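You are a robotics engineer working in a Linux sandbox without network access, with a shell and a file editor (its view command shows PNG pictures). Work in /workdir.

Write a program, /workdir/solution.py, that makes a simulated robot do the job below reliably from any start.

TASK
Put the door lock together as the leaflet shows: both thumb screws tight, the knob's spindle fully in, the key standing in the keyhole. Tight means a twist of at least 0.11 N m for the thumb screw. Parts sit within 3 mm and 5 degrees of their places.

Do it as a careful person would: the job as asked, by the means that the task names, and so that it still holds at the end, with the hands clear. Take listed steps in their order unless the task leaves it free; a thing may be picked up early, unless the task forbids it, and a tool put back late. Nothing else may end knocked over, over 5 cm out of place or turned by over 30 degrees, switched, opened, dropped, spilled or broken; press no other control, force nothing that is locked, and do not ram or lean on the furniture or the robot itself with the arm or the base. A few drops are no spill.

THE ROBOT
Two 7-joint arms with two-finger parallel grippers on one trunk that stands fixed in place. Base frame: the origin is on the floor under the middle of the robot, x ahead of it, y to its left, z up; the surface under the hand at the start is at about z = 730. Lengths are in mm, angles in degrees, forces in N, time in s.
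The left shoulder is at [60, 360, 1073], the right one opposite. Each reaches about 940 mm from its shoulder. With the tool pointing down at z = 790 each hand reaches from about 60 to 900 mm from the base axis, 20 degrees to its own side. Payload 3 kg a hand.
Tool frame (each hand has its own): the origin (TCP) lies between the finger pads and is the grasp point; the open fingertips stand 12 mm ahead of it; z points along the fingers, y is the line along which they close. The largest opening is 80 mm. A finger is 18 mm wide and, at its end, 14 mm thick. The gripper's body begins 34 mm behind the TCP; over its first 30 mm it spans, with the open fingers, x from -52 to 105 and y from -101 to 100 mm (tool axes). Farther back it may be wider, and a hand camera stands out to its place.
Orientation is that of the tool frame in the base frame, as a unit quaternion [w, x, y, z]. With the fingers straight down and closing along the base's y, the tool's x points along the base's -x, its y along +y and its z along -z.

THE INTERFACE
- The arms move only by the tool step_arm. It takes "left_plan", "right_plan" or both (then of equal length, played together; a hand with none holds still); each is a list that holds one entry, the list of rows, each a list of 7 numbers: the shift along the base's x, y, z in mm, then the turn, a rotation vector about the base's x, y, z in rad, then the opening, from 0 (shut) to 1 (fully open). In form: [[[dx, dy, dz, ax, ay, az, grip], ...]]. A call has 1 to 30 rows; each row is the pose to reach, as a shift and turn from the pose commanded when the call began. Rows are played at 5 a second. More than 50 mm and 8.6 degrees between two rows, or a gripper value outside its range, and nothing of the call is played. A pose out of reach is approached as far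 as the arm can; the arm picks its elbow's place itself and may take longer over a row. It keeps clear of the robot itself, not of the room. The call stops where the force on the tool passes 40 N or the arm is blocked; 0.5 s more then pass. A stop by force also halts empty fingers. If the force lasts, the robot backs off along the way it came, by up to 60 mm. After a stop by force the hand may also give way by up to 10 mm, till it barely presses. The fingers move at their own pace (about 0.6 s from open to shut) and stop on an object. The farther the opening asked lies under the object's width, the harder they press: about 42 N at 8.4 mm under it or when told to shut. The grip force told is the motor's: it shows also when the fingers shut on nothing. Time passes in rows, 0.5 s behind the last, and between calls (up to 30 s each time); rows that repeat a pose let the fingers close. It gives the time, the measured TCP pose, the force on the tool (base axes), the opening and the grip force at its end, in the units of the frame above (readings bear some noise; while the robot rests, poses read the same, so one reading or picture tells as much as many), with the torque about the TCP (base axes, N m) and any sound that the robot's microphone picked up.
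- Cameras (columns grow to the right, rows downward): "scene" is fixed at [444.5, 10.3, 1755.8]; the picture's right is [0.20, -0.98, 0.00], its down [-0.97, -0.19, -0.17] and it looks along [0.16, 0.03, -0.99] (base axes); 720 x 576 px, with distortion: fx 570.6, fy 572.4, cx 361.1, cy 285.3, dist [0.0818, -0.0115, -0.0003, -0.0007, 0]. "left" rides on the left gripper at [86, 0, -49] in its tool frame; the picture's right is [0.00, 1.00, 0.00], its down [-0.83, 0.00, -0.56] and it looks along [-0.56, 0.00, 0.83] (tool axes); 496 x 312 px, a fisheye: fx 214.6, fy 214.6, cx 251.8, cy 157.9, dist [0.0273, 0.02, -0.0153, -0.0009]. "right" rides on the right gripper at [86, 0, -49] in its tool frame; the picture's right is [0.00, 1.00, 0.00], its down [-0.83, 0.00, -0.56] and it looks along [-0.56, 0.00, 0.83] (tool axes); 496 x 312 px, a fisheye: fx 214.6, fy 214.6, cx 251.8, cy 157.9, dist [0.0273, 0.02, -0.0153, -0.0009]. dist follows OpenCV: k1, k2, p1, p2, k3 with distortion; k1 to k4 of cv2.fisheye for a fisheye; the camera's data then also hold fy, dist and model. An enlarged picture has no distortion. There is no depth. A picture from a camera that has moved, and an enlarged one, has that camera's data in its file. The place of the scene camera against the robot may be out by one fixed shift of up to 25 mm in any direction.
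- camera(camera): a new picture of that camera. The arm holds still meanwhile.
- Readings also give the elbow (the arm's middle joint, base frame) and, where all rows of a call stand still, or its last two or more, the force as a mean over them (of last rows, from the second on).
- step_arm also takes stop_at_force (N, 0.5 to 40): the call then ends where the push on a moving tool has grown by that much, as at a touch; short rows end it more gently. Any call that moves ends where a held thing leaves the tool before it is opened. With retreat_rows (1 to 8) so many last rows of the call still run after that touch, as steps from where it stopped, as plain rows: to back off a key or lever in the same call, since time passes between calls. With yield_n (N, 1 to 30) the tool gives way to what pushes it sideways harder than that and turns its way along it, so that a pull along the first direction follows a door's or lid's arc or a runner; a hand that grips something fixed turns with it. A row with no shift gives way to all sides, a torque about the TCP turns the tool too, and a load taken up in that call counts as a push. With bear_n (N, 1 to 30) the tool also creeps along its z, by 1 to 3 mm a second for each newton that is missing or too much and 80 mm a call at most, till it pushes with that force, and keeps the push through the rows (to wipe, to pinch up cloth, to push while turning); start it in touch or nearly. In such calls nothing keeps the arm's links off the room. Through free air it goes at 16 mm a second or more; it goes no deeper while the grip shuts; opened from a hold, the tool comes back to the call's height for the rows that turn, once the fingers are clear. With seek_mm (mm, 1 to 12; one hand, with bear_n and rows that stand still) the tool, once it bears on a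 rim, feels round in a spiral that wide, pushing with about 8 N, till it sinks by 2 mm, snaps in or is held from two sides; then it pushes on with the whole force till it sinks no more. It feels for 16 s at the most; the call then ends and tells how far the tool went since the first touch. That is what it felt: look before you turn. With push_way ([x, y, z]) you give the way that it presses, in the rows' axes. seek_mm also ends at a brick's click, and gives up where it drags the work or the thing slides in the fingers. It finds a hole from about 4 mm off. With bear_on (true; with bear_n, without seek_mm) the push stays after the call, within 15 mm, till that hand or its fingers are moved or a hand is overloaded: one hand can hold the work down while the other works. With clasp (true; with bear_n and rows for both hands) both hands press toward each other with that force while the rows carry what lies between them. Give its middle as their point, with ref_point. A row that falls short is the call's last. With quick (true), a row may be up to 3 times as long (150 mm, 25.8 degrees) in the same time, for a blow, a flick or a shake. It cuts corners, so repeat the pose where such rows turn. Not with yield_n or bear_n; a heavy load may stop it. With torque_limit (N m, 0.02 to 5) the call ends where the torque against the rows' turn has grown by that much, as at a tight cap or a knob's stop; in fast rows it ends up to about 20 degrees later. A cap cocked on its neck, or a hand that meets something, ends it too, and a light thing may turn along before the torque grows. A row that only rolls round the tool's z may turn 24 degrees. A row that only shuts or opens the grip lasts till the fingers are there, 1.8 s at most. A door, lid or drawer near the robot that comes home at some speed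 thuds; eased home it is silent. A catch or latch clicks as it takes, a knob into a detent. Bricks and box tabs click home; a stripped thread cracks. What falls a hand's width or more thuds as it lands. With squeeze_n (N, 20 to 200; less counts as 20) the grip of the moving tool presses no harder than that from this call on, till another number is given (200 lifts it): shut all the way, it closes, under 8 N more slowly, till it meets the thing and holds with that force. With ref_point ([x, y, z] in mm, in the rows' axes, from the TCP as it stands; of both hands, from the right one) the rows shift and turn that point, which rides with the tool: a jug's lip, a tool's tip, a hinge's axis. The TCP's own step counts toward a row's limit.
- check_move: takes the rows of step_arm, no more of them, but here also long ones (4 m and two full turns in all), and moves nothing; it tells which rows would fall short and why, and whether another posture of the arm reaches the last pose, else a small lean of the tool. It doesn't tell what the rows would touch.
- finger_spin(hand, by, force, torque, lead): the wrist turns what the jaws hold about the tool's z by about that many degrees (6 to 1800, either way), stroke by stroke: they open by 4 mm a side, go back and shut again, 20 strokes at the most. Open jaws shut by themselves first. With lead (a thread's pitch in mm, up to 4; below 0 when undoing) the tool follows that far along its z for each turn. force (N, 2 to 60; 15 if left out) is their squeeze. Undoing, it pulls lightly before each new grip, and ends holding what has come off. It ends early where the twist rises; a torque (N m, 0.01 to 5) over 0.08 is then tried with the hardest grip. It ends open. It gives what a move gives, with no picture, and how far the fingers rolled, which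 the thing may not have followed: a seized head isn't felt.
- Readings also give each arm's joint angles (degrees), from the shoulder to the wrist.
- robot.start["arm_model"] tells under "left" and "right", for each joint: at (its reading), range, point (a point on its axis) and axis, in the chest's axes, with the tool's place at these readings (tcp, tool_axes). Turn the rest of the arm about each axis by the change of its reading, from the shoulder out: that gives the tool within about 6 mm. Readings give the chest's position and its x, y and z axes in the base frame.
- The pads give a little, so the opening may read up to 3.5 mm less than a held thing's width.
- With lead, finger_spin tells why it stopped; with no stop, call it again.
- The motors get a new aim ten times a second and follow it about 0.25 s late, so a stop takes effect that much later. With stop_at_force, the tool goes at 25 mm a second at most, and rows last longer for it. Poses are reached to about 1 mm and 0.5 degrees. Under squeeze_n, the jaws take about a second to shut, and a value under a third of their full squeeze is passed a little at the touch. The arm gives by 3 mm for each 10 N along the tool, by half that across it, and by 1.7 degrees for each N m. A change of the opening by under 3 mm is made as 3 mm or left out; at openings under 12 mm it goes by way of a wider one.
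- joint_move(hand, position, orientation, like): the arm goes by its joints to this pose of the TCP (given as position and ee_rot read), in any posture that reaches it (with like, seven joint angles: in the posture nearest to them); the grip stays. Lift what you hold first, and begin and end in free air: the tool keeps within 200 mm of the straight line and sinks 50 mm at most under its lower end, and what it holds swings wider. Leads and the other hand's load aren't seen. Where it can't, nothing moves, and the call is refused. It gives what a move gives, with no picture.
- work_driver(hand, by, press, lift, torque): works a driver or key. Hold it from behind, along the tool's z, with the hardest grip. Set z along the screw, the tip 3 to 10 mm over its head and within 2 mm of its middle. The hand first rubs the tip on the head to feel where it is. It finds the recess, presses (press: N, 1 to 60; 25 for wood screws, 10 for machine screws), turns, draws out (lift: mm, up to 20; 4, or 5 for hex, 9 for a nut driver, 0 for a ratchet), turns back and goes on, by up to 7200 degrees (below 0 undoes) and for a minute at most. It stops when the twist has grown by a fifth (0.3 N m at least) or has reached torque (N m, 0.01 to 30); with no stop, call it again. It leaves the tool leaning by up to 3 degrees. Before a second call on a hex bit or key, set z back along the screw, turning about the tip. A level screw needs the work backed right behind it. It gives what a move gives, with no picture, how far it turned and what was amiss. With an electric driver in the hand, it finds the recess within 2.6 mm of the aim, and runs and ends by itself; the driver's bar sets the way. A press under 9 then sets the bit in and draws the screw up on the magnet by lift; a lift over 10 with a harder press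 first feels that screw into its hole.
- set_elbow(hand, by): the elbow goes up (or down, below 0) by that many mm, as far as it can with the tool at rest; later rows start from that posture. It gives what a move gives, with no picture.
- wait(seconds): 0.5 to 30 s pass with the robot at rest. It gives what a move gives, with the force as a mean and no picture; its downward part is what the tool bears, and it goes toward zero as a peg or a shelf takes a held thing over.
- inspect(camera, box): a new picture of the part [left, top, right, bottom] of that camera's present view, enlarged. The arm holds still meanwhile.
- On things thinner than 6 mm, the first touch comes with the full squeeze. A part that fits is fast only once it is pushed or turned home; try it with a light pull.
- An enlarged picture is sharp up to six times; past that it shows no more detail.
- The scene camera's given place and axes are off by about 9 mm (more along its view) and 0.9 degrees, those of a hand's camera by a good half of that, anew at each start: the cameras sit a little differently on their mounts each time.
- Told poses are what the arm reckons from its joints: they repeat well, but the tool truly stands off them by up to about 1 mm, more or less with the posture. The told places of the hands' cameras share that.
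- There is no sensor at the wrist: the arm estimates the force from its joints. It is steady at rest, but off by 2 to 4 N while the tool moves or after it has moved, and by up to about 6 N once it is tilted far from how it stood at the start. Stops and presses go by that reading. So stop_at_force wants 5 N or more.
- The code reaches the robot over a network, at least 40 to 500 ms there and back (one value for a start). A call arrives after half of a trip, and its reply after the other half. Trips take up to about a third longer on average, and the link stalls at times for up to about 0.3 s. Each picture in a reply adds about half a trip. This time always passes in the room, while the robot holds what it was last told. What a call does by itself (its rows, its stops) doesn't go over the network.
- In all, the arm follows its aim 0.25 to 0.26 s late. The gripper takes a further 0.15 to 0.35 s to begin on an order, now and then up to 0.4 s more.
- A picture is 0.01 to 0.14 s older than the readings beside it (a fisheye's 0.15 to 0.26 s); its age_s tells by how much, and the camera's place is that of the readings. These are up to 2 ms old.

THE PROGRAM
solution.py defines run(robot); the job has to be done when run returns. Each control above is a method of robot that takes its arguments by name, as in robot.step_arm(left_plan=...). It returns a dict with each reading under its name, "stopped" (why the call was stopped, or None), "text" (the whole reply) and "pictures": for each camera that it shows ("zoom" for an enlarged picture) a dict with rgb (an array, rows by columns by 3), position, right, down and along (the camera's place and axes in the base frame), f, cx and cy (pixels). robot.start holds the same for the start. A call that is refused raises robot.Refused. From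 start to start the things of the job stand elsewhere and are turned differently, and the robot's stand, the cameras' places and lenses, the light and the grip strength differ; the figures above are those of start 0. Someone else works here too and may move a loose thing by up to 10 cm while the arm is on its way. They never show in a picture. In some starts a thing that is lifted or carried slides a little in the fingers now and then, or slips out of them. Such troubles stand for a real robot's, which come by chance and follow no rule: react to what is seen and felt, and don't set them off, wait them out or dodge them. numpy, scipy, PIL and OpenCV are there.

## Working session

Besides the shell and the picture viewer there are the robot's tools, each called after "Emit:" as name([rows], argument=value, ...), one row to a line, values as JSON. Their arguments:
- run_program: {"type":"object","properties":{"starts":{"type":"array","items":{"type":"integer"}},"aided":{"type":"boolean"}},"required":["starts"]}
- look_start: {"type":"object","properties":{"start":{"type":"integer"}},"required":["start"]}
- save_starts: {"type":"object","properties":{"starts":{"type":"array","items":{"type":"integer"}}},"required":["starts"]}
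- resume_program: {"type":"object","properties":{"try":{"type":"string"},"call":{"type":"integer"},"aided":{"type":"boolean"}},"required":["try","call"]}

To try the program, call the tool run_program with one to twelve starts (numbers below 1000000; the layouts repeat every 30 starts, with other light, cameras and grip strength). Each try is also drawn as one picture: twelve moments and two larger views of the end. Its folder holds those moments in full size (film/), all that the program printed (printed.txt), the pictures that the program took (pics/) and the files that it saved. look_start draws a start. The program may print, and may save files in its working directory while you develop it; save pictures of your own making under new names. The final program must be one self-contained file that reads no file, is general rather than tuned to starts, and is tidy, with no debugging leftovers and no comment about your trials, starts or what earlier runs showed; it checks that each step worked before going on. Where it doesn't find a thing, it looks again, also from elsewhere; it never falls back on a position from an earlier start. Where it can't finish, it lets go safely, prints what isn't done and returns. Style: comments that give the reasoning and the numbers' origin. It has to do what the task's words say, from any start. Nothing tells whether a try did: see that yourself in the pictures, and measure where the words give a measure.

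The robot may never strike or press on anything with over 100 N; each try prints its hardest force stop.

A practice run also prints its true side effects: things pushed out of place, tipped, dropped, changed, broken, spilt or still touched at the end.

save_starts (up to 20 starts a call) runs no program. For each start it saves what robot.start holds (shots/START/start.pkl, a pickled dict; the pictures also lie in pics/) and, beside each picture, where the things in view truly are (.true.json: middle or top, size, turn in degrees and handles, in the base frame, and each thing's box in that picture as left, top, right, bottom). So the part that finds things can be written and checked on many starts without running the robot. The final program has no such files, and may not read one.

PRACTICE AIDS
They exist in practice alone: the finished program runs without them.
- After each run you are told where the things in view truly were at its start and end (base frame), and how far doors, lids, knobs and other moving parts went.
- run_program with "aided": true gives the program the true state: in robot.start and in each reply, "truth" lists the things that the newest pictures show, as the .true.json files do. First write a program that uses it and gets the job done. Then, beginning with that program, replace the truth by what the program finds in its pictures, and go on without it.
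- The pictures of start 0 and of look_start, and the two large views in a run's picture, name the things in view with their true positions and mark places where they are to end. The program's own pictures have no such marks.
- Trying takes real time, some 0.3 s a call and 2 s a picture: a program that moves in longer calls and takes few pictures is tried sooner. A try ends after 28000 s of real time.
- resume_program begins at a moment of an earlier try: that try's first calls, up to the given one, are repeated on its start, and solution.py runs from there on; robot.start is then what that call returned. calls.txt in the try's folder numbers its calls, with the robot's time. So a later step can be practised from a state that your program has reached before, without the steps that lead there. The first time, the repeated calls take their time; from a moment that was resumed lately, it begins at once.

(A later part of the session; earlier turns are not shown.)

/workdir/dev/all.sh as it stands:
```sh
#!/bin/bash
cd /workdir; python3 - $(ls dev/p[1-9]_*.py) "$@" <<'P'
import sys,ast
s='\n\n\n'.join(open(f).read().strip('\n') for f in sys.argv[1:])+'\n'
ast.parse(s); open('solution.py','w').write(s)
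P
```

```bash
cd /workdir && cat dev/p7_hands.py; cat dev/hooks.py dev/ckpt.py dev/brief.sh
```

```text
# ----------------------------------------------------------------------------
# Handling.
# ----------------------------------------------------------------------------


class Hands(Sight):
    """Takes things, puts them down and puts them into the lock."""

    subject = None  # the thing in work

    def shows_in_hand(self, arm):
        """Measures how the load lies in the fingers, if it can. It can only slide and turn between the pads."""
        thing = arm.load
        own = [arm.own_view(view) for view in arm.look(np.r_[thing.points - 3, thing.points + 3])]
        others = [(other.shape, inv(arm.T) @ other.T) for other in self.bench.near(thing.points, 5, [thing])
                  if other.depth(thing.points, 6) > 0]
        near, far, frame = (0.5, 0.4, 0.5, 0.6, 1.2, 1.2), (3, 0.7, 3, 1.5, 7, 4), pose(z=6)
        fit = measure(thing.shape, arm.hold, own, near, others, frame, 1)
        slid = measure(thing.shape, arm.hold, own, far, others, frame, 3)
        if gap(slid.T, fit.T, thing.kind.skin) > 1:
            slid = measure(thing.shape, slid.T, own, near, others, frame, 1)
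            fit = slid if slid.support > fit.support + 0.06 else fit
        if thing.name in ROUND:
            fit = best_yaw(thing.shape, fit, own, others)
        if fit.support > SURE:
            arm.hold, thing.T = fit.T, arm.T @ fit.T
        return fit.support > SURE

    def check_hold(self, arm):
        if not arm.holds():
            raise Trouble(f"the {arm.load.name} has left the fingers")
        if not self.shows_in_hand(arm):
            raise Trouble(f"the {arm.load.name} does not show in the fingers")

    def check_spindle(self, arm):
        """Measures how the held knob is turned. Its spindle would drag the follower round by any error, so the
        votes of all pictures since it was taken are added: they share the spindle, but not what lies behind it."""
        facing, votes = spindle_votes(arm.load.T, arm.look(apply(arm.load.T, [(0, 0, 0), (0, 0, 10)]))[0])
        arm.votes = arm.votes + votes
        arm.hold = arm.hold @ pose(yaw=wrap(facing + arm.votes.argmax() / 2, 90))
        arm.load.T = arm.T @ arm.hold

    def check_lock(self, arm, spread):
        """Measures where the lock stands, if the load lets enough of it show."""
        lock = self.lock()
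        fit = measure(lock.shape, lock.T, arm.look(lock.points, 0.55), spread, self.occluders(lock.points, lock))
        if fit.support > SURE:
            self.settle(lock, fit.T)
        elif fit.count > 150:
            raise Trouble("the lock is not where it was")

    def trim(self, arm, goal, keys):
        """The pose next to goal that puts keys (tool frame) best. The arm moves in whole
        millimetres and half degrees, so the choice is among those steps from where it stands."""
        turn = np.rint(2 * twist(goal @ inv(arm.T))[3:]) / 2
        options = []
        for yaw in (0, -0.5, 0.5):
            T = pose(*arm.T[:3, 3]) @ nudge(np.r_[0, 0, 0, turn + [0, 0, yaw]]) @ pose(*-arm.T[:3, 3]) @ arm.T
            T = pose(*np.rint((apply(goal, keys) - apply(T, keys)).mean(0))) @ T
            options.append((np.square(apply(goal, keys) - apply(T, keys))[:, :2].sum() + 0.04 * abs(yaw), T))
        return min(options, key=lambda option: option[0])[1]

    def reach_around(self, thing, move):
        """Looks at the thing from two heights on the way down, and brings the open fingers around it."""
        arm, grasp, planned, self.subject = move.arm, move.grasp, thing.T, thing
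        self.use(arm)
        low = max(28, thing.points[:, 2].max() + 8 + TIP - (thing.T @ grasp.T)[2, 3])
        tilt = 0.3 if tilt_of(thing.T) < 1.5 and thing.name not in ("cover", "key") else 1.5
        views = []
        for height, spread in ((low + 85, (3, 3, 2.5 * tilt, tilt, tilt, 3)), (low, (1, 1, 1, tilt, tilt, 1.5))):
            self.travel(arm, arm.within_reach(raised(thing.T @ grasp.T, height)), min(OPEN, move.opening + 20))
            views += arm.look(np.r_[thing.points - 8, thing.points + 8])
            if not self.locate(thing, views, spread, 3) or gap(thing.T, planned, thing.kind.skin) > 7:
                raise Trouble(f"the {thing.name} is not where it was")
        goal = self.trim(arm, thing.T @ grasp.T, np.array([(0, -10, 8), (0, 10, 8)]))
        arm.opening = move.opening
        arm.play(arm.between(arm.T, raised(goal, low)) + [raised(goal, low)] * 3)
        if arm.lower(goal, 5) > 2:
            raise Trouble(f"the fingers met something on the way down to the {thing.name}")

    def take(self, thing, move):
        """Grips the thing, lifts it a little and sees how it lies in the fingers."""
        arm, grasp = move.arm, move.grasp
        self.reach_around(thing, move)
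        hold = inv(arm.T) @ thing.T
        arm.open_to(0)
        if not -4.5 < arm.width - grasp.width < 2.5 or arm.width < 0.2:
            raise Trouble(f"the fingers closed to {arm.width:.1f} mm, not on the {thing.name}")
        # Closing has centred it between the pads, and a round thing also in their grooves.
        x, y, _ = apply(hold @ grasp.T, [0, 0, 6])
        arm.grab(thing, pose(-x if thing.kind.axis and not grasp.leans else 0, -y) @ hold)
        thing.seat = None
        for giver in self.arms:
            if giver is not arm and giver.load is thing:
                giver.load = None
                giver.open_to(40)
                giver.reach(giver.T @ pose(z=-110), step=15)
                self.park(giver)
        arm.reach(raised(arm.T, 14), step=4)
        arm.reach(raised(arm.T, max(0, self.bench.depth(thing.points, 2, [thing]) + 8)), step=6)
        self.check_hold(arm)

    def let_go(self, arm, width, side=1.5):
        arm.load = None
        arm.open_to(width + 2 * side)
        if tilt_of(arm.T) < 132:  # a hand that lies flat has the thing over its fingers
            arm.reach(arm.T @ pose(z=-28), step=6)
        self.rise(arm)

    def rise(self, arm):
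        """Straight up, till the fingers are well over the thing in work."""
        arm.reach(raised(arm.T, np.clip(self.subject.points[:, 2].max() + 8 + TIP - arm.T[2, 3], 30, 60)), step=8)

    def set_down(self, move):
        """Puts the load on the table at the move's goal. If it is to tip over there, sees how it has come to lie."""
        arm, thing, tips = move.arm, move.arm.load, tilt_of(move.goal) > 1
        if tips:  # here the hand's pose has to be as planned, not the thing's
            move.goal = move.goal @ move.grasp.T @ arm.hold
            move.goal = raised(move.goal, max(0, self.bench.table - apply(move.goal, thing.shape.points)[:, 2].min()))
        self.travel(arm, raised(move.goal, 20) @ inv(arm.hold))
        self.check_hold(arm)
        goal = raised(move.goal, move.drop) @ inv(arm.hold)
        arm.reach(raised(goal, 18))
        if arm.lower(goal, 3) > 3.5 and arm.holds():
            self.add("something", pose(*apply(move.goal, thing.shape.middle)[:2], self.bench.table))
            raise Trouble(f"something lies where the {thing.name} was to go")
        self.settle(thing, move.goal)
        self.let_go(arm, move.grasp.width, 3)
        if tips:
            self.find_again(thing)

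    def offer(self, arm):
        """The key cannot be stood on the table. So the hand that has picked it up holds it upright for the other.
        It points across, since a level hand that points ahead has its wrist's joints at their ends; and it stays
        230 mm up, where the wrist (which may hang 145 mm under the tool's axis) clears the tallest part."""
        x, y, _ = inv(arm.hold)[:3, 2]
        goal = pose(640, 0, self.bench.table + 230, -100 * arm.side - math.degrees(math.atan2(y, x))) @ inv(arm.hold)
        arm.reach(arm.within_reach(raised(arm.T, goal[2, 3] - arm.T[2, 3])), goal, step=30)
        self.check_hold(arm)

    def insert(self, move, seat):
        """Lowers the load into its seat (a pose in the case's frame), still holding it. Where it lands
        on a rim, it feels for the way in. Failing that, it is lifted and tried again, then a little to each side."""
        arm, thing = move.arm, move.arm.load

        def tool(height, aside=(0, 0)):
            return raised(self.case.T @ pose(*aside) @ seat, height) @ inv(arm.hold)

        def check(spread, free=True):
            self.check_hold(arm)
            if free and thing.name == "knob":
                self.check_spindle(arm)
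            self.check_lock(arm, spread)

        clear = max(0, self.bench.depth(apply(self.case.T @ seat, thing.kind.skin), 4, [thing])) + 4
        self.travel(arm, arm.within_reach(tool(clear + 15)))
        check((2, 2, 1, 0.15, 0.15, 1))
        for aside in ((0, 0), (0, 0), *circle(0.7, n=4)):
            arm.reach(tool(clear), step=15)
            check((0.4, 0.4, 0.4, 0.1, 0.1, 0.3))
            held = Grasp(inv(arm.hold), move.grasp.width)
            if gap(held.T, move.grasp.T, FINGER_POINTS) > 1.5:
                release = self.bench.release(arm, thing, held, self.case.T @ seat, thing.kind.drops)
                if not release:
                    raise Trouble(f"the {thing.name} has slid too far in the fingers")
                move.drop = release[1]
            goal = self.trim(arm, tool(move.drop, aside), apply(arm.hold, thing.kind.keys))
            arm.go(raised(goal, round(arm.T[2, 3] - goal[2, 3])))
            landed = arm.lower(goal, 2) > 2
            # Pictures and arm together can miss by more than the 0.7 mm of play. Feeling may drag the case a little.
            if landed:
                arm.play([arm.T] * 2, bear_n=7, seek_mm=2, push_way=[0, 0, -1])
            check((3, 3, 0.4, 0.1, 0.1, 1.5) if landed else (0.6, 0.6, 0.4, 0.1, 0.1, 0.5), free=False)
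            over = apply(inv(self.case.T) @ thing.T, thing.kind.keys) - apply(seat, thing.kind.keys)
            if over[:, 2].max() < max(move.drop + 1.3, 2.5):  # whatever a part can land on is 3 mm high or more
                return
            arm.reach(raised(arm.T, max(0, clear - over[:, 2].min())), step=4)
        raise Trouble(f"the {thing.name} does not go in")


# ---- dev only ----
import pickle, os, time
np.set_printoptions(precision=2, suppress=True, linewidth=200)
LOG = open('log.txt', 'w'); COUNT = [0]; CLOCK = [0]
def log(*a):
    print(f'[{CLOCK[0]:.0f}s c{CALLS[0]}]', *a, file=LOG, flush=True)
CALLS = [0]
class Spy:
    def __init__(s, robot): s._r = robot; s.start = robot.start; s.Refused = robot.Refused
    def __getattr__(s, name):
        f = getattr(s._r, name)
        def g(**kw):
            r = f(**kw); CALLS[0] += 1; CLOCK[0] = r.get('t', CLOCK[0])
            if r.get('truth'): s.truth = r['truth']
            if name == 'finger_spin': log('  keys', [k for k in r if not k.startswith(('left', 'right'))]) if CALLS[0] % 50 == 0 or not hasattr(Spy, 'seen') else 0; Spy.seen = 1
            extra = [l for l in r['text'].split('\n') if not l.startswith(('t:', 'left_', 'right_', 'chest', 'left joints', 'right joints')) and l.strip()]
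            if extra and name != 'inspect': log('  !', name, {k: v for k, v in kw.items() if 'plan' not in k}, ' | '.join(extra).replace('; the commanded pose now lies on the row\'s line, as far along as the tool got', '')[:400])
            return r
        return g
def name_of(shape): return next((k.name for k in KINDS.values() if k.shape is shape), 'other')
_measure = measure
def measure(shape, T, views, spread, others=(), frame=None, tries=2):
    fit = _measure(shape, T, views, spread, others, frame, tries)
    fr = pose(*apply(T, shape.middle)) if frame is None else frame
    COUNT[0] += 1
    sd = np.sqrt(np.diag(np.linalg.inv(fit.information + np.diag(1 / np.square(spread)))))
    log(f'  fit {COUNT[0]} {name_of(shape)} {"hand" if views[0].told is MOUNT else ""} v{len(views)} n{fit.count} s{fit.support:.2f} d', twist(inv(fr) @ fit.T @ inv(T) @ fr), 'sd', sd)
    v = max(views[-4:], key=lambda v: len(v.samples(shape, fit.T, (), 12)[0]) * v.f); im = cv2.resize(v.rgb[:, :, ::-1], None, fx=1.5, fy=1.5, interpolation=cv2.INTER_CUBIC)
    p, d = v.samples(shape, fit.T, others, 5)
    for q in v.pixels(apply(inv(v.camera) @ fit.T, p)): cv2.circle(im, tuple(np.int32(((q + .5) * 1.5 - .5) * 16)), 10, (255, 0, 255), -1, cv2.LINE_AA, 4)
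    cv2.putText(im, f'{COUNT[0]} {name_of(shape)} {fit.support:.2f}', (5, 20), 0, 0.7, (255, 0, 0), 2)
    os.makedirs('fits', exist_ok=True); cv2.imwrite(f'fits/{COUNT[0]:03d}.jpg', im)
    return fit
def true_things(truth, table=730):
    names = {'lock case': 'case', 'lock lever': 'lever', 'square-holed follower': 'follower', 'latch spring': 'spring', 'lock cover': 'cover', 'door knob': 'knob', 'iron key': 'key'}
    out = []
    for t in truth:
        n = names.get(t['name'], t['name'])
        if n not in KINDS: continue
        sh = KINDS[n].shape; z = t['foot_top_z'][0]
        out.append(Thing(n, pose(*t['centre'][:2], z, t['yaw']) @ pose(*-sh.middle[:2])))
    return out

def wrap_method(cls, name, before=None, after=None):
    f = getattr(cls, name)
    def g(s, *a, **k):
        if before: before(s, *a, **k)
        r = f(s, *a, **k)
        if after: after(s, r, *a, **k)
        return r
    setattr(cls, name, g)
def _exc(s, *a): Exception.__init__(s, *a); log(type(s).__name__.upper(), *a)
Trouble.__init__ = _exc; Stuck.__init__ = _exc
wrap_method(Job, 'take', lambda s, t, m: log('==', t.name, m.arm.name, 'cost', round(m.cost, 1), 'at', t.middle.round(), 'tilt', round(tilt_of(t.T)), 'grasp', m.grasp.T[:3, 3], np.round(np.r_[lean_and_heading(m.grasp.T)]), m.opening, m.drop, 'wind', round(m.arm.winding())))
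wrap_method(Job, 'set_down', lambda s, m: log('set_down', m.arm.load.name, m.goal[:3, 3].round(), 'tilt', round(tilt_of(m.goal))))
wrap_method(Job, 'insert', lambda s, m, seat: log('insert', m.arm.load.name))
wrap_method(Job, 'check_hold', None, lambda s, r, arm: s.case and norm((arm.load.middle - s.case.middle)[:2]) < 90 and log('  held', twist(inv(s.case.T) @ arm.load.T), arm.reply['stopped']))
wrap_method(Job, 'sits', lambda s, t, seat: norm((inv(s.case.T @ seat) @ t.T)[:3, 3]) < 30 and log('seated', t.name, twist(inv(s.case.T @ seat) @ t.T)))
wrap_method(Job, 'screw_height', None, lambda s, r, *a: log('screw', round(r, 2), s.case.T[:2, 3], round(yaw_of(s.case.T), 1)))
wrap_method(Job, 'examine', None, lambda s, r, n, T, t: log('examined', n, apply(T, KINDS[n].shape.middle), '->', apply(r.T, KINDS[n].shape.middle), 'tilt', round(tilt_of(r.T)), 's', round(r.support, 2)))
wrap_method(Job, 'find_again', lambda s, t: log('find again', t.name, t.middle), lambda s, r, t: log('found again', t.name, t.middle, 'tilt', round(tilt_of(t.T))))
wrap_method(Job, 'calibrate', None, lambda s, r, arm, shots: log('calibrated', arm.name, twist(arm.mounting), s.case.T[:3, 3], round(yaw_of(s.case.T), 1), r))
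wrap_method(Job, 'find_parts', None, lambda s, r, v: log('found', [(t.name, t.middle.round().tolist(), round(yaw_of(t.T))) for t in s.bench.things]))
wrap_method(Bench, 'workplace', None, lambda s, r, c: r[0] is not None and log('workplace', r[0][:2, 3], round(yaw_of(r[0])), [b.name for b in r[1]]))
wrap_method(Job, 'carry_out', lambda s, step: save_state(s, step))
wrap_method(Job, 'review', lambda s, steps: log('review', steps))
wrap_method(Arm, 'unwind', lambda s: log('unwind', s.name, round(s.winding())), lambda s, r: log('unwound', round(s.winding())))
wrap_method(Job, 'check_spindle', None, lambda s, r, arm: log('spindle', arm.votes.argmax() / 2, 'room yaw', round(yaw_of(arm.load.T), 1)))
_run = run
def run(robot): _run(Spy(robot))
# dev checkpoints: state saved before each step, for resume_program
def save_state(job, tag):
    st=dict(table=job.bench.table, outline=job.bench.outline, things=[(t.name,t.T,t.seat) for t in job.bench.things],
            arms=[(a.mounting,a.wood,a.bias,a.opening) for a in job.arms], calls=CALLS[0], t=CLOCK[0], fitted={k: job.bench.things.index(t) for k, t in job.fitted.items()})
    pickle.dump(st,open(f'state_{tag}.pkl','wb')); log('## checkpoint',tag,'call',CALLS[0])
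def load_state(job, st):
    job.bench.table, job.bench.outline = st['table'], st['outline']
    for n,T,seat in st['things']: job.add(n,T).seat=seat
    job.case=job.bench.all('case')[0]; job.place=job.case.T
    for a,(m,w,b,o) in zip(job.arms,st['arms']): a.mounting,a.wood,a.bias,a.opening=m,w,b,o; a.read(job.robot.start)
    CALLS[0]=st['calls']; job.fitted={k: job.bench.things[i] for k, i in st.get('fitted', {}).items()}
def resumed(robot, start):
    spy=Spy(robot); old=pickle.load(open(start,'rb'))
    spy.start={**old, **robot.start, 'pictures': old['pictures']}
    return spy
#!/bin/bash
# short story of a run: drops, troubles, finds
grep -v '  fit' $1/log.txt | grep -E 'DROP|TROUBLE|STUCK|found again|truth|checkpoint|set_down|offered|heard' | grep -v -E 'found again (case|cover) .*tilt 0$' | awk '/truth/{if(prev~/found again/)printf "%s", "  <" $0; next} {printf "\n%s", $0; prev=$0}' | sed -E 's/<\[[0-9]+s c[0-9]+\] +/</g; s/  +/ /g; s/\.[0-9]+//g' | cut -c1-${2:-150}
```

```bash
cd /workdir && mkdir -p out && (OMP_NUM_THREADS=1 python3 dev/t53.py 0 1 1.3 0.7 > out/t53a.txt 2>&1 &) ; OMP_NUM_THREADS=1 timeout 570 python3 dev/t53.py 1 1 1.3 0.7 > out/t53b.txt 2>&1; cat out/t53a.txt out/t53b.txt | sort -k1,1 -k2,2n | awk 'NF>4' ; wc -l out/t53?.txt
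```

```text
0.7 133 13 follower:rank0/0.78 [15s]
0.7 135 15 cover holder:OFF9 [15s]
1.0 120 0 cover holder:OFF17 [15s]
1.0 160 10 follower:rank1/0.90 [15s]
1.0 166 16 cover holder:OFF67 [15s]
1.0 175 25 follower:rank1/0.73 [15s]
1.3 120 0 cover holder:OFF29 [14s]
1.3 144 24 leaflet:OFF158 [15s]
1.3 166 16 cover holder:OFF67 [15s]
  38 out/t53a.txt
  38 out/t53b.txt
  76 total
```

```bash
cd /workdir && ls -d runs/*start166 runs/*start120; tail -n 3 out/t53a.txt out/t53b.txt; pgrep -af t53; grep -h 'found \[' runs/*start166/log.txt | cut -c1-900; cat dev/p5_plan.py
```

```text
runs/035_start120
runs/039_start166
==> out/t53a.txt <==
0.7 131 11  [15s]
0.7 133 13 follower:rank0/0.78 [15s]
0.7 137 17  [15s]

==> out/t53b.txt <==
0.7 132 12  [15s]
0.7 134 14  [14s]
0.7 138 18  [15s]
[150s c83] found [('leaflet', [1039.0, 168.0, 862.0], -21), ('case', [731.0, 79.0, 742.0], 116), ('cover', [746.0, -128.0, 753.0], -88), ('screw holder', [610.0, -150.0, 748.0], -73), ('thumb screw', [588.0, -78.0, 767.0], -73), ('thumb screw', [601.0, -121.0, 767.0], -73), ('key', [615.0, -164.0, 774.0], -73), ('lever holder', [776.0, 317.0, 740.0], -82), ('lever', [764.0, 371.0, 751.0], 8), ('lever', [772.0, 317.0, 751.0], 8), ('lever', [780.0, 262.0, 751.0], 8), ('knob', [795.0, -268.0, 767.0], 0), ('dead bolt', [879.0, 511.0, 738.0], -63), ('latch bolt', [618.0, 345.0, 737.0], -112), ('follower', [550.0, 49.0, 738.0], 15), ('spring', [602.0, 148.0, 737.0], 62), ('cover holder', [684.0, -113.0, 739.0], -163)]
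# ----------------------------------------------------------------------------
# Planning: where the hand has room, and how each part can be taken. Costs only
# rank the ways: 0 is upright and roomy, a lean or a tight gap adds 2 to 7, and
# setting a part down for a new hold has to save 5 to be worth its risk.
# ----------------------------------------------------------------------------


class Grasp:
    """A tool pose in the part's frame, the width that it closes on, and how much it is disliked."""

    def __init__(self, T, width, cost=0.0):
        self.T, self.width, self.cost, self.leans = T, width, cost, tilt_of(T) < 175


# Leaning gains reach. Over a table, the plug limits it to about 42 degrees, the camera to 27 the other way.
LEANS = 0, 15, 30, 42, -15, -27


def pinches(spots, headings, leans=LEANS):
    """Grasps at spots (x, y, height of the fingertips, width, cost) for headings (degrees, cost)."""
    grasps = []
    for (x, y, tips, width, cost), (heading, extra), lean in itertools.product(spots, headings, leans):
        pad = hand_at((0, 0, 0), heading, lean) @ pose(z=-5)
        height = tips + TIP * math.cos(math.radians(lean)) + 9 * abs(math.sin(math.radians(lean)))
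        grasps.append(Grasp(hand_at((x + pad[0, 3], y + pad[1, 3], height), heading, lean), width,
                            cost + extra + (lean != 0) * 3 + abs(lean) / 10))
    return grasps


class Kind:
    """A sort of thing. keys are the points that have to meet their places when it goes in,
    drops the heights over its seat at which it may be let go, turns the yaws that leave it the same.
    axis is where the upright cylinder stands by which it is held: the pads' grooves pull that straight.
    spans are the stretches that can lie between the pads when it has fallen over: (from, to, width,
    the axis along which they close, or None for any way across). lies tells, for a thing that cannot
    stand on the table, which of its directions may point up there."""

    def __init__(self, name, shape, grasps=(), keys=((0, 0, 0),), drops=(0,), turns=(0,),
                 axis=None, spans=(), lies=None):
        self.name, self.shape, self.keys, self.drops, self.turns = name, shape, np.array(keys, float), drops, turns
        self.axis, self.spans, self.lies = axis, spans, lies
        self.grasps = sorted(grasps, key=lambda grasp: grasp.cost)
        self.skin = shape.skin(4)

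    def goes_in_by(self, grasp):
        if self.name == "knob":  # the camera has to see the spindle's end: past the dome, and not edge on
            eye = apply(grasp.T, MOUNT[:3, 3])
            return 0.4 * eye[2] < norm(eye[:2]) < 2.2 * eye[2]
        return not (grasp.leans and self.axis)


ALONG = (0, 0), (180, 1)  # closing across a long part, best with the camera over its tail
ACROSS = (90, 0), (-90, 0)
AROUND = [(heading, 0) for heading in range(0, 360, 15)]
# The spring's coil has 16 facets, and twists till two face the pads. That shows best if
# a leg (their mean line is at 10 degrees) points at the camera or away from it.
FACETS = [(heading, abs(wrap(heading - 10, 180)) / 30) for heading in np.arange(0, 360, 22.5)]
# The rose is 39 mm from the cover's middle; closing along that line (at 67 degrees) bears the weight best.
BALANCED = [(67 + turn + off, off ** 2 / 100 + extra)
            for turn, extra in ((180, 0), (0, 1)) for off in range(-40, 41, 10)]
KINDS = {kind.name: kind for kind in [
    Kind("case", CASE, pinches([(x, y, 7, 2.8, abs(x) / 20) for x in (0, 20, -20) for y in (-53.6, 53.6)],
                               [(0, 0), (180, 0)]), keys=CASE.points[::40]),
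    # In the case only the bolts' noses can be reached; their heads serve for setting them elsewhere.
    Kind("dead bolt", DEAD_BOLT, pinches([(58.5, 0, 2, 27.4, 0), (60, 0, 2, 27.4, 1), (27, 0, 4.5, 27.4, 2),
                                          (-15, 0, 1.2, 20, 9)], ALONG) + pinches([(41.1, 0, 4.5, 37.8, 6)], ACROSS),
         keys=[(-46, 0, 0), (46, 0, 0)],
         spans=[((23, 0, 7.4), (59, 0, 7.4), 27.4, 1), ((24, 0, 7.4), (58, 0, 7.4), 14.8, 2)]),
    Kind("lever", LEVER, pinches([(47, 0, -1.2, 21.8, 0), (52, 0, -1.2, 21.8, 1), (47, 0, 0.9, 21.8, 6)], ALONG),
         keys=[(0, 0, 0), (46, 0, 0)], drops=(0.5, 2.5), spans=[((37, 0, 1.4), (59, 0, 1.4), 21.8, 1)]),
    Kind("latch bolt", LATCH_BOLT, pinches([(34.5, 0, 1.5, 22, 0), (36, 0, 1.5, 22, 2), (4, 0, 2, 22, 2),
                                            (-40, 7.1, 1.5, 7.6, 5)], ALONG), keys=[(-67, 7, 0), (22, 0, 0)],
         spans=[((1, 0, 6), (30, 0, 6), 22, 1), ((1, 0, 7.2), (24, 0, 7.2), 14.4, 2),
                ((-70, 7.1, 4.3), (-5, 7.1, 4.3), 7.6, 1), ((-70, 7.1, 4.3), (-5, 7.1, 4.3), 8.6, 2)]),
    Kind("follower", FOLLOWER, pinches([(0, 0, 5, 17.8, 0), (0, 0, 9.8, 17.8, 1), (0, 0, 12.3, 17.8, 2)], AROUND),
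         keys=[(0, -3, 0), (0, 3, 0)], drops=(0, 1.5), axis=(0, 0), spans=[((0, 0, 0.5), (0, 0, 16.2), 17.8, None)]),
    # On its pin, only the coil's top turn stands over the levers.
    Kind("spring", SPRING, pinches([(0, 0, 5, 12.3, 0), (0, 0, 9.5, 12.3, 1), (0, 0, 12.2, 12.3, 4)], FACETS),
         keys=[(-4, 0, 0), (4, 0, 0)], drops=(0.5, 3, 4.5), axis=(0, 0), spans=[((0, 0, 1), (0, 0, 13), 12.3, None)]),
    Kind("cover", COVER, pinches([(*HUB, 6.3, 25.2, 0)], BALANCED),
         keys=[(*at, 0) for at in (*BOSSES, PIVOT, SPRING_PIN)], axis=HUB),
    Kind("thumb screw", SCREW, pinches([(0, 0, 11, 16.1, 0)], AROUND, [0]), drops=(0, 1.5, 3), turns=range(0, 360, 30),
         axis=(0, 0), spans=[((0, 0, 11), (0, 0, 18.5), 16.1, None)], lies=np.c_[circle(0.87), np.full(20, 0.5)]),
    Kind("knob", KNOB, [Grasp(hand_at((0, 0, 57), heading, lean) @ pose(z=-3.3), 46.2, (lean != 0) * 3 + abs(lean) / 10)
                        for heading, _ in AROUND for lean in (0, 15, 30, 42, -15, -25, -32, -40)],
         keys=[(-2, 0, 0), (2, 0, 0)], turns=range(0, 360, 90), spans=[((0, 0, 53), (0, 0, 60), 46.2, None)]),
    Kind("key", KEY, pinches([(0, 0, 52.5, 4, 0)], ACROSS), keys=[(0, 0, 0), (0, -8, 5)], drops=(0, 2, 4, 8),
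         spans=[((0, 0, 22), (0, 0, 34), 6, None)], lies=[(1, 0, 0), (-1, 0, 0)]),
    Kind("lever holder", LEVER_HOLDER), Kind("cover holder", COVER_HOLDER), Kind("screw holder", SCREW_HOLDER),
    Kind("leaflet", LEAFLET), Kind("workplace", WORKPLACE), Kind("something", SOMETHING)]}
LOOSE = "dead bolt", "latch bolt", "follower", "spring", "cover", "knob"  # parts that may be set aside
ROUND, ALL_TURNS = ("follower", "spring"), range(0, 360, 60)  # parts whose yaw only their arm or legs tell


def offers_bow(grasp):
    """Whether a hand that has the key by its shank leaves room for the other at the bow:
    it has to come from a flat side, and not from above, with its camera toward the tip."""
    return grasp.T[2, 3] < 38 and grasp.T[2, 0] < -0.8 and grasp.T[2, 2] > -0.15 and abs(grasp.T[0, 2]) > 0.8


class Thing:
    """Something on the table, and where it is thought to be."""

    def __init__(self, name, T):
        self.name, self.kind, self.shape, self.T = name, KINDS[name], KINDS[name].shape, T
        self.seat = None  # its pose in the case's frame, once it is in
        self.cell = 0.5 if self.shape.radius < 100 else 2.0
        self.mapped, self.first, self.maps = None, None, {}

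    @property
    def middle(self):
        return apply(self.T, self.shape.middle)

    @property
    def points(self):
        return apply(self.T, self.kind.skin)

    def depth(self, points, margin):
        """How far the points would have to rise to pass over this thing grown sideways by margin."""
        if self.mapped is not self.T and (self.mapped is None or gap(self.mapped, self.T, self.kind.skin) > 0.2):
            self.first, heights, _ = self.shape.relief(self.T, self.cell, border=22)
            self.mapped, self.maps = self.T, {0: heights}
        if margin not in self.maps:
            disc = cv2.getStructuringElement(cv2.MORPH_ELLIPSE, (2 * math.ceil(margin / self.cell) + 1,) * 2)
            self.maps[margin] = cv2.dilate(self.maps[0], disc)
        heights = self.maps[margin]
        i, j = (np.rint(points[:, :2] / self.cell).astype(int) - self.first).T
        over = (i >= 0) & (j >= 0) & (i < heights.shape[1]) & (j < heights.shape[0])
        return (heights[j[over], i[over]] - points[over, 2]).max(initial=-1e3)


class Move:
    """One arm takes a thing by a grasp, opened to opening, and lets go of it at goal (drop mm above it)."""

    def __init__(self, cost, arm, grasp, opening, goal=None, drop=0):
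        self.cost, self.arm, self.grasp, self.opening, self.goal, self.drop = cost, arm, grasp, opening, goal, drop


class Bench:
    """The table and what is known to be on it."""

    def __init__(self, arms, table):
        self.arms, self.table, self.things = arms, table, []
        self.outline = None  # of the table top
        self.reserved = None  # room in which nothing is to be set down
        self.unrest, self.dice = 0, np.random.default_rng(1)

    def whim(self):
        """A random cost, so that a way which has failed twice is not chosen again and again."""
        return self.unrest * self.dice.random()

    def all(self, name):
        return [thing for thing in self.things if thing.name == name]

    def near(self, points, within, skip=()):
        low, high = points[:, :2].min(0), points[:, :2].max(0)
        return [thing for thing in self.things if thing not in skip and
                norm(thing.middle[:2] - np.clip(thing.middle[:2], low, high)) < thing.shape.radius + within]

    def depth(self, points, margin, skip=()):
        """How far the points would have to rise to clear the table and, by margin, all things but skip."""
        return max([self.table - points[:, 2].min()] +
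                   [thing.depth(points, margin) for thing in self.near(points, margin, skip)])

    def inset(self, points):
        """How far the points lie inside the table's edge."""
        hull = cv2.convexHull(np.float32(points[:, :2]))[:, 0]
        return min(cv2.pointPolygonTest(self.outline, (float(x), float(y)), True) for x, y in hull)

    def room(self, T, width, skip, gaps):
        """(cost, opening) for a hand that comes straight down to T around skip, or None if there is no room.
        gaps are the spaces beside each pad to try; tight ones go with small margins and cost more."""
        if tilt_of(T) < 94:
            return None
        body = apply(T, HAND_POINTS)
        for cost, side, margin in zip((0, 1.5, 4), gaps, (4, 2, 1)):
            if (self.depth(apply(T, finger_points(width + 2 * side)), margin, skip) < -0.75
                    and self.depth(body, 2 + 3 * margin, skip) < -1 - margin):
                return cost, width + 2 * side
        return None

    def strain(self, arm, T):
        """The cost of working near the end of the reach; infinite beyond it, or where a leaning wrist has no room."""
        spare = min(arm.spare(T), arm.spare(raised(T, 40)))
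        if spare < 1 or (tilt_of(T) < 155 and self.depth(arm.wrist(T), 10) > -12):
            return math.inf
        return max(0.0, 15 - spare) / 2

    def usable(self, thing):
        """The grasps whose fingers meet the thing, as it lies, at the meant faces only."""
        return [grasp for grasp in thing.kind.grasps if tilt_of(thing.T @ grasp.T) >= 130 and thing.depth(
            apply(thing.T @ grasp.T, np.r_[finger_points(grasp.width + 2.6), HAND_POINTS]), 0) < 0]

    def improvised(self, thing):
        """Grasps for a thing that lies anyhow: from above around one of its spans, as deep as the fingers get."""
        grasps, axes = [], thing.T[:3, :3]
        level = np.cross(axes[:, 2], [1e-6, 0, 1])
        around = circle(1, n=16) @ [level, np.cross(axes[:, 2], level)] / norm(level)
        for rank, (a, b, width, across) in enumerate(thing.kind.spans):
            span, length = apply(thing.T, np.linspace(a, b, 20)), norm(np.subtract(b, a))
            # The pads reach from -6 to 12 mm, and have to pass a round thing's axis by 2 mm.
            lines, front = (around, 10) if across is None else ((axes[:, across], -axes[:, across]), 12.5)
            # With the closing line over 27 degrees off level, the palm's end would be under the fingertips.
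            lines = [line for line in lines if abs(line[2]) < 0.46]
            fingers = np.r_[finger_points(width + 2.6), finger_points(width + 4)]
            for (x, y, z), lean, shift in itertools.product(lines, LEANS, np.linspace(-1, 1, 7) * (length / 2 + 5)):
                T = (pose(*span.mean(0), math.degrees(math.atan2(-x, y)), 0, math.degrees(math.asin(z)))
                     @ pose(shift, pitch=180 + lean) @ pose(z=-3))
                tips, body = apply(T, fingers), apply(T, HAND_POINTS)
                T = raised(T, max(0, thing.depth(np.r_[tips, body], 0) + 0.3,
                                  self.depth(tips, 1, [thing]) + 0.8, self.depth(body, 5, [thing]) + 2.1))
                aside, off, ahead = apply(inv(T), span).T
                held = length * np.mean((np.abs(aside) < 9) & (np.abs(off) < 2) & (ahead > -6) & (ahead < front))
                if held > 3.5:
                    cost = 4 + 2 * rank + abs(lean) / 20 + 8 * max(0, 1 - held / min(length, 12))
                    grasps.append(Grasp(inv(thing.T) @ T, width, cost))
        return grasps

    def snatches(self, thing):
        """The last resort: any level pinch whose pads meet the thing opposite each other
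        (within 22 degrees of the closing line, which friction holds with ease)."""
        grasps, points = [], apply(thing.T, thing.shape.skin(1))
        for heading, lean in itertools.product(range(0, 360, 15), (0, 25, -25)):
            frame = hand_at(thing.middle, yaw_of(thing.T) + heading, lean)
            local = apply(inv(frame), points)
            asides = np.arange(local[:, 0].min() - 5, local[:, 0].max() + 6, 4)
            for aside, deep in itertools.product(asides, (2, 3.5, 5, 8, 12)):
                slab = local[np.abs(local[:, 0] - aside) < 9]
                tips = slab[:, 2].min() + deep
                slab = slab[slab[:, 2] < tips]
                low, high = slab[:, 1].min(), slab[:, 1].max()
                # Where the pads touch, leaving out their outermost millimetre, from which a thing would slip.
                slab = slab[(np.abs(slab[:, 0] - aside) < 8) & (slab[:, 2] < tips - 1)]
                one, other = (slab[np.abs(slab[:, 1] - side) < 0.3][:, ::2] for side in (low, high))
                if 2 < high - low < 70 and len(one) and len(other):
                    skew = cdist(one, other).min() / (high - low)
                    T = frame @ pose(aside, (low + high) / 2, tips - TIP)
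                    if skew < 0.4 and thing.depth(apply(T, np.r_[finger_points(high - low + 2.6), HAND_POINTS]), 0) < 0:
                        grasps.append(Grasp(inv(thing.T) @ T, high - low, 12 + 10 * skew + abs(aside) / 5 - deep / 3))
        return grasps

    def takes(self, thing):
        """Ways to take a thing where it lies, the best first."""
        moves = []
        for grasps in (self.usable, self.improvised, self.snatches):
            for grasp in grasps(thing):
                strains = [math.inf if arm.load else self.strain(arm, thing.T @ grasp.T) for arm in self.arms]
                room = min(strains) < math.inf and self.room(thing.T @ grasp.T, grasp.width, [thing], (4.5, 3, 2))
                if room:
                    moves += [Move(grasp.cost + room[0] + strain + self.whim(), arm, grasp, room[1])
                              for arm, strain in zip(self.arms, strains) if strain < math.inf]
            if moves and (tilt_of(thing.T) < 8 or grasps != self.usable):
                break
        return sorted(moves, key=lambda move: move.cost)

    def release(self, arm, thing, grasp, goal, drops, gone=()):
        """(cost, drop) of letting go of thing at goal, or None."""
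        options = []
        for drop in drops:
            T = raised(goal, drop) @ grasp.T
            strain = self.strain(arm, T)
            room = strain < math.inf and self.room(T, grasp.width, [thing, *gone], (1.5, 1.2, 1))
            if room:
                options.append((strain + room[0] + 0.6 * drop, drop))
        return min(options, default=None)

    def cheapest(self, thing, takes, goals, drops, gone=()):
        """The best Move that ends at one of the goals, or None."""
        best = None
        for take in takes:
            for goal in goals:
                if best and take.cost >= best.cost:
                    return best
                release = self.release(take.arm, thing, take.grasp, goal, drops, gone)
                if release and (not best or take.cost + release[0] < best.cost):
                    best = Move(take.cost + release[0], take.arm, take.grasp, take.opening, goal, release[1])
        return best

    def free_places(self, thing, rest, around):
        """Poses of thing, lying as rest says, with 12 mm of bare table about it; those near around first."""
        lying = pose(*-apply(rest, thing.shape.middle)[:2]) @ rest
        low, high = self.outline.reshape(-1, 2).min(0), self.outline.reshape(-1, 2).max(0)
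        spots = np.mgrid[low[0]:high[0]:30, low[1]:high[1]:30].reshape(2, -1).T
        for x, y in spots[np.argsort(np.linalg.norm(spots - around[:2], axis=1))]:
            centre = np.array([[x, y, self.table + 1]])
            if self.inset(centre) > 25 and self.depth(centre, 20, [thing]) < 0 and min(
                    norm((centre[0] - arm.shoulder)[:2]) for arm in self.arms) < 830:
                for yaw in range(0, 360, 45):
                    T = pose(x, y, self.table, yaw) @ lying
                    points = apply(raised(T, 1), thing.kind.skin)
                    shadow = points * [1, 1, 0] + [0, 0, self.table + 1]
                    if (self.inset(points) > 15 and self.depth(shadow, 12, [thing]) < 0 and not self.covers(thing, T)
                            and not (self.reserved and self.reserved.depth(shadow, 0) > 0)):
                        yield T

    def covers(self, thing, T, others=None):
        """Whether the outline of thing at T goes around the middle of another."""
        hull = cv2.convexHull(np.float32(apply(T, thing.kind.skin)[:, :2]))
        return any(cv2.pointPolygonTest(hull, tuple(map(float, other.middle[:2])), False) > 0
                   for other in others or self.things if other is not thing)

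    def detour(self, thing, takes, around, onward=lambda T: 0, rest=np.eye(4)):
        """The best Move to a free place on the table. onward(T) tells the cost of going on from there."""
        best, found = None, 0
        for T in itertools.islice(self.free_places(thing, rest, around), 400):
            later = onward(T) + norm(T[:2, 3] - around[:2]) / 100 + self.whim()
            if later < (best.cost if best else math.inf):
                move = self.cheapest(thing, takes[:16], [T], (0.5, 2.5))
                if move and (not best or move.cost + later < best.cost):
                    best, move.cost = move, move.cost + later
            found += best is not None
            if found > 40:
                break
        return best

    def clearing(self, thing):
        """A spot near by that has free table all around it and lies well within an arm's reach."""
        spots = np.mgrid[500:900:20, -500:500:20].reshape(2, -1).T
        free = cdist(spots, np.vstack([other.points[::3, :2] for other in self.things if other is not thing])).min(1)
        free = np.minimum(free, [1.5 * self.inset(spot[None]) for spot in spots])
        far = cdist(spots, [arm.shoulder[:2] for arm in self.arms]).min(1)
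        way = np.linalg.norm(spots - thing.middle[:2], axis=1)
        return spots[np.argmin(np.maximum(130 - free, 0) + np.maximum(far - 620, 0) / 2 + way / 15)]

    def righting(self, thing, takes, ups=None):
        """The Move that turns a thing as far toward its proper lie (one of ups pointing up) as the hand's room
        over the table allows. Let go there, it tips the rest of the way, or into a lie that is nearer to it."""
        ups = next(np.array(given) for given in (ups, thing.kind.lies, [(0, 0, 1)]) if given is not None)
        lean, roll = np.radians(np.mgrid[-60:85:3, -60:61:4].reshape(2, -1))
        skyward = np.c_[np.sin(lean) * np.cos(roll), np.sin(roll), -np.cos(lean) * np.cos(roll)]  # in the tool frame
        body, options = (HAND_POINTS @ skyward.T).min(0), []
        for take in takes:
            lowest = (apply(inv(take.grasp.T), thing.shape.points) @ skyward.T).min(0)
            fingers = (finger_points(take.grasp.width + 3)[::2] @ skyward.T).min(0)
            own = skyward @ take.grasp.T[:3, :3].T
            miss = np.degrees(np.arccos(np.clip((own @ ups.T).max(1), -1, 1))) + 4 * skyward[:, 2]
            miss[(fingers < lowest) | (body < lowest + 3) | (skyward[:, 2] > -0.1)] = np.inf
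            options.append((miss.min() + take.cost, take, own[miss.argmin()]))
        around = self.clearing(thing)
        moves = (self.detour(thing, [take], around, rest=thing.shape.resting(up))
                 for _, take, up in sorted(options, key=lambda option: option[0])[:6])
        return next((move for move in moves if move), None)

    def route(self, thing, seats):
        """(move, whether it ends at one of the seats): the way there, or else to a place for a better hold."""
        kind, takes = thing.kind, self.takes(thing)
        if kind.lies is not None:
            direct = self.cheapest(thing, takes, seats, kind.drops)
            offer = next((take for take in takes if thing.name == "key" and offers_bow(take.grasp)), None)
            return direct or offer or self.righting(thing, takes), bool(direct)
        grasps = [grasp for grasp in kind.grasps if kind.goes_in_by(grasp)]
        direct = self.cheapest(thing, [take for take in takes if kind.goes_in_by(take.grasp)], seats, kind.drops)
        if direct and direct.cost < 9:
            return direct, True
        endings = []
        for grasp, arm in itertools.product(grasps, self.arms):
            ending = len(endings) < 24 and self.cheapest(thing, [Move(grasp.cost, arm, grasp, 0)], seats, kind.drops)
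            endings += [ending] if ending else []
        endings.sort(key=lambda ending: ending.cost)

        def onward(T):
            least = math.inf
            for ending in endings:
                cost = ending.cost + self.strain(ending.arm, T @ ending.grasp.T)
                room = cost < least and self.room(T @ ending.grasp.T, ending.grasp.width, [thing], (4.5, 3, 2))
                least = min(least, cost + room[0]) if room else least
            return least

        if not endings or not takes:
            return direct, True
        detour = tilt_of(thing.T) < 80 and self.detour(thing, takes, (thing.middle + seats[0][:3, 3]) / 2, onward)
        if direct and not (detour and detour.cost - takes[0].cost + 5 < direct.cost):
            return direct, True
        return detour or self.righting(thing, takes), False

    def workplace(self, case):
        """(pose, loose things in the way) for the case: in both arms' reach, with room for the hand about it."""
        floor = cloud(12, (-80, 104, -59, 66, 1), (-80, 104, -59, 66, 1.1))  # the case, and fingers at the noses
        grips = np.array([(*at, 30) for at in (*BOSSES, HUB, KEYHOLE, (87, -13), (87, 34))])
        others = [thing for thing in self.things if thing is not case and thing.seat is None]
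        # The palm passes 48 mm over the table and reaches 116 mm from the TCP.
        tall = [(thing, thing.points[thing.points[:, 2] > self.table + 48][::3, :2]) for thing in others]
        places = [case.T] + [pose(x, y, self.table, yaw) for x in range(540, 740, 12)
                             for y in range(-180, 181, 15) for yaw in range(0, 360, 30)]
        ranked = []
        for T in places:
            # At the table's height an upright hand gets 798 mm from its shoulder (see Arm.spare).
            spare = 798 - cdist(apply(T, grips)[:, :2], [arm.shoulder[:2] for arm in self.arms]).max()
            if spare > 0:
                carrying = 0 if T is case.T else 4 + norm(T[:2, 3] - case.T[:2, 3]) / 100
                ranked.append((max(0, 30 - spare) / 3 + carrying, T))
        best, takes = (math.inf, None, []), self.takes(case)[:10]
        for cost, T in sorted(ranked, key=lambda entry: entry[0]):
            if cost >= best[0]:
                break
            cost += max(0, 20 - self.inset(apply(T, floor * [0.95, 0.9, 1]))) ** 2 / 20
            apart = {thing: cdist(apply(T, grips)[:, :2], top).min(1) for thing, top in tall if len(top)}
            cramped = {thing: max(0, 135 - distances.min()) / 4 if distances[:2].min() > 112 else math.inf
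                       for thing, distances in apart.items()}
            cost += sum(value for thing, value in cramped.items() if thing.name != "knob")
            if cost < best[0]:
                blocking = [thing for thing in self.near(apply(T, floor), 10, [case])
                            if thing in others and thing.depth(apply(T, floor), 8) > 0]
                blocking += [thing for thing, value in cramped.items() if thing.name == "knob" and value > 3]
                cost += sum(8 if thing.name in LOOSE else math.inf for thing in set(blocking))
                if cost < best[0] and (T is case.T or self.cheapest(case, takes, [T], [0], blocking)):
                    best = cost, T, list(dict.fromkeys(blocking))
        return best[1:]
```

```bash
cd /workdir && dev/all.sh dev/hooks.py dev/ckpt.py && wc -l solution.py && awk 'length>120' dev/p*.py | wc -l; sleep 60; cat out/t53a.txt out/t53b.txt | sort -k1,1 -k2,2n | awk 'NF>4' ; wc -l out/t53?.txt; (OMP_NUM_THREADS=1 python3 dev/t8.py $(seq 0 29) > out/t8c.txt 2>&1 &)
```

```text
2414 solution.py
0
0.7 120 0 cover holder:OFF50 [15s]
0.7 133 13 follower:rank0/0.78 [15s]
0.7 135 15 cover holder:OFF9 [15s]
1.0 120 0 cover holder:OFF17 [15s]
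1.0 160 10 follower:rank1/0.90 [15s]
1.0 166 16 cover holder:OFF67 [15s]
1.0 175 25 follower:rank1/0.73 [15s]
1.3 120 0 cover holder:OFF29 [14s]
1.3 144 24 leaflet:OFF158 [15s]
1.3 166 16 cover holder:OFF67 [15s]
  44 out/t53a.txt
  38 out/t53b.txt
  82 total
```

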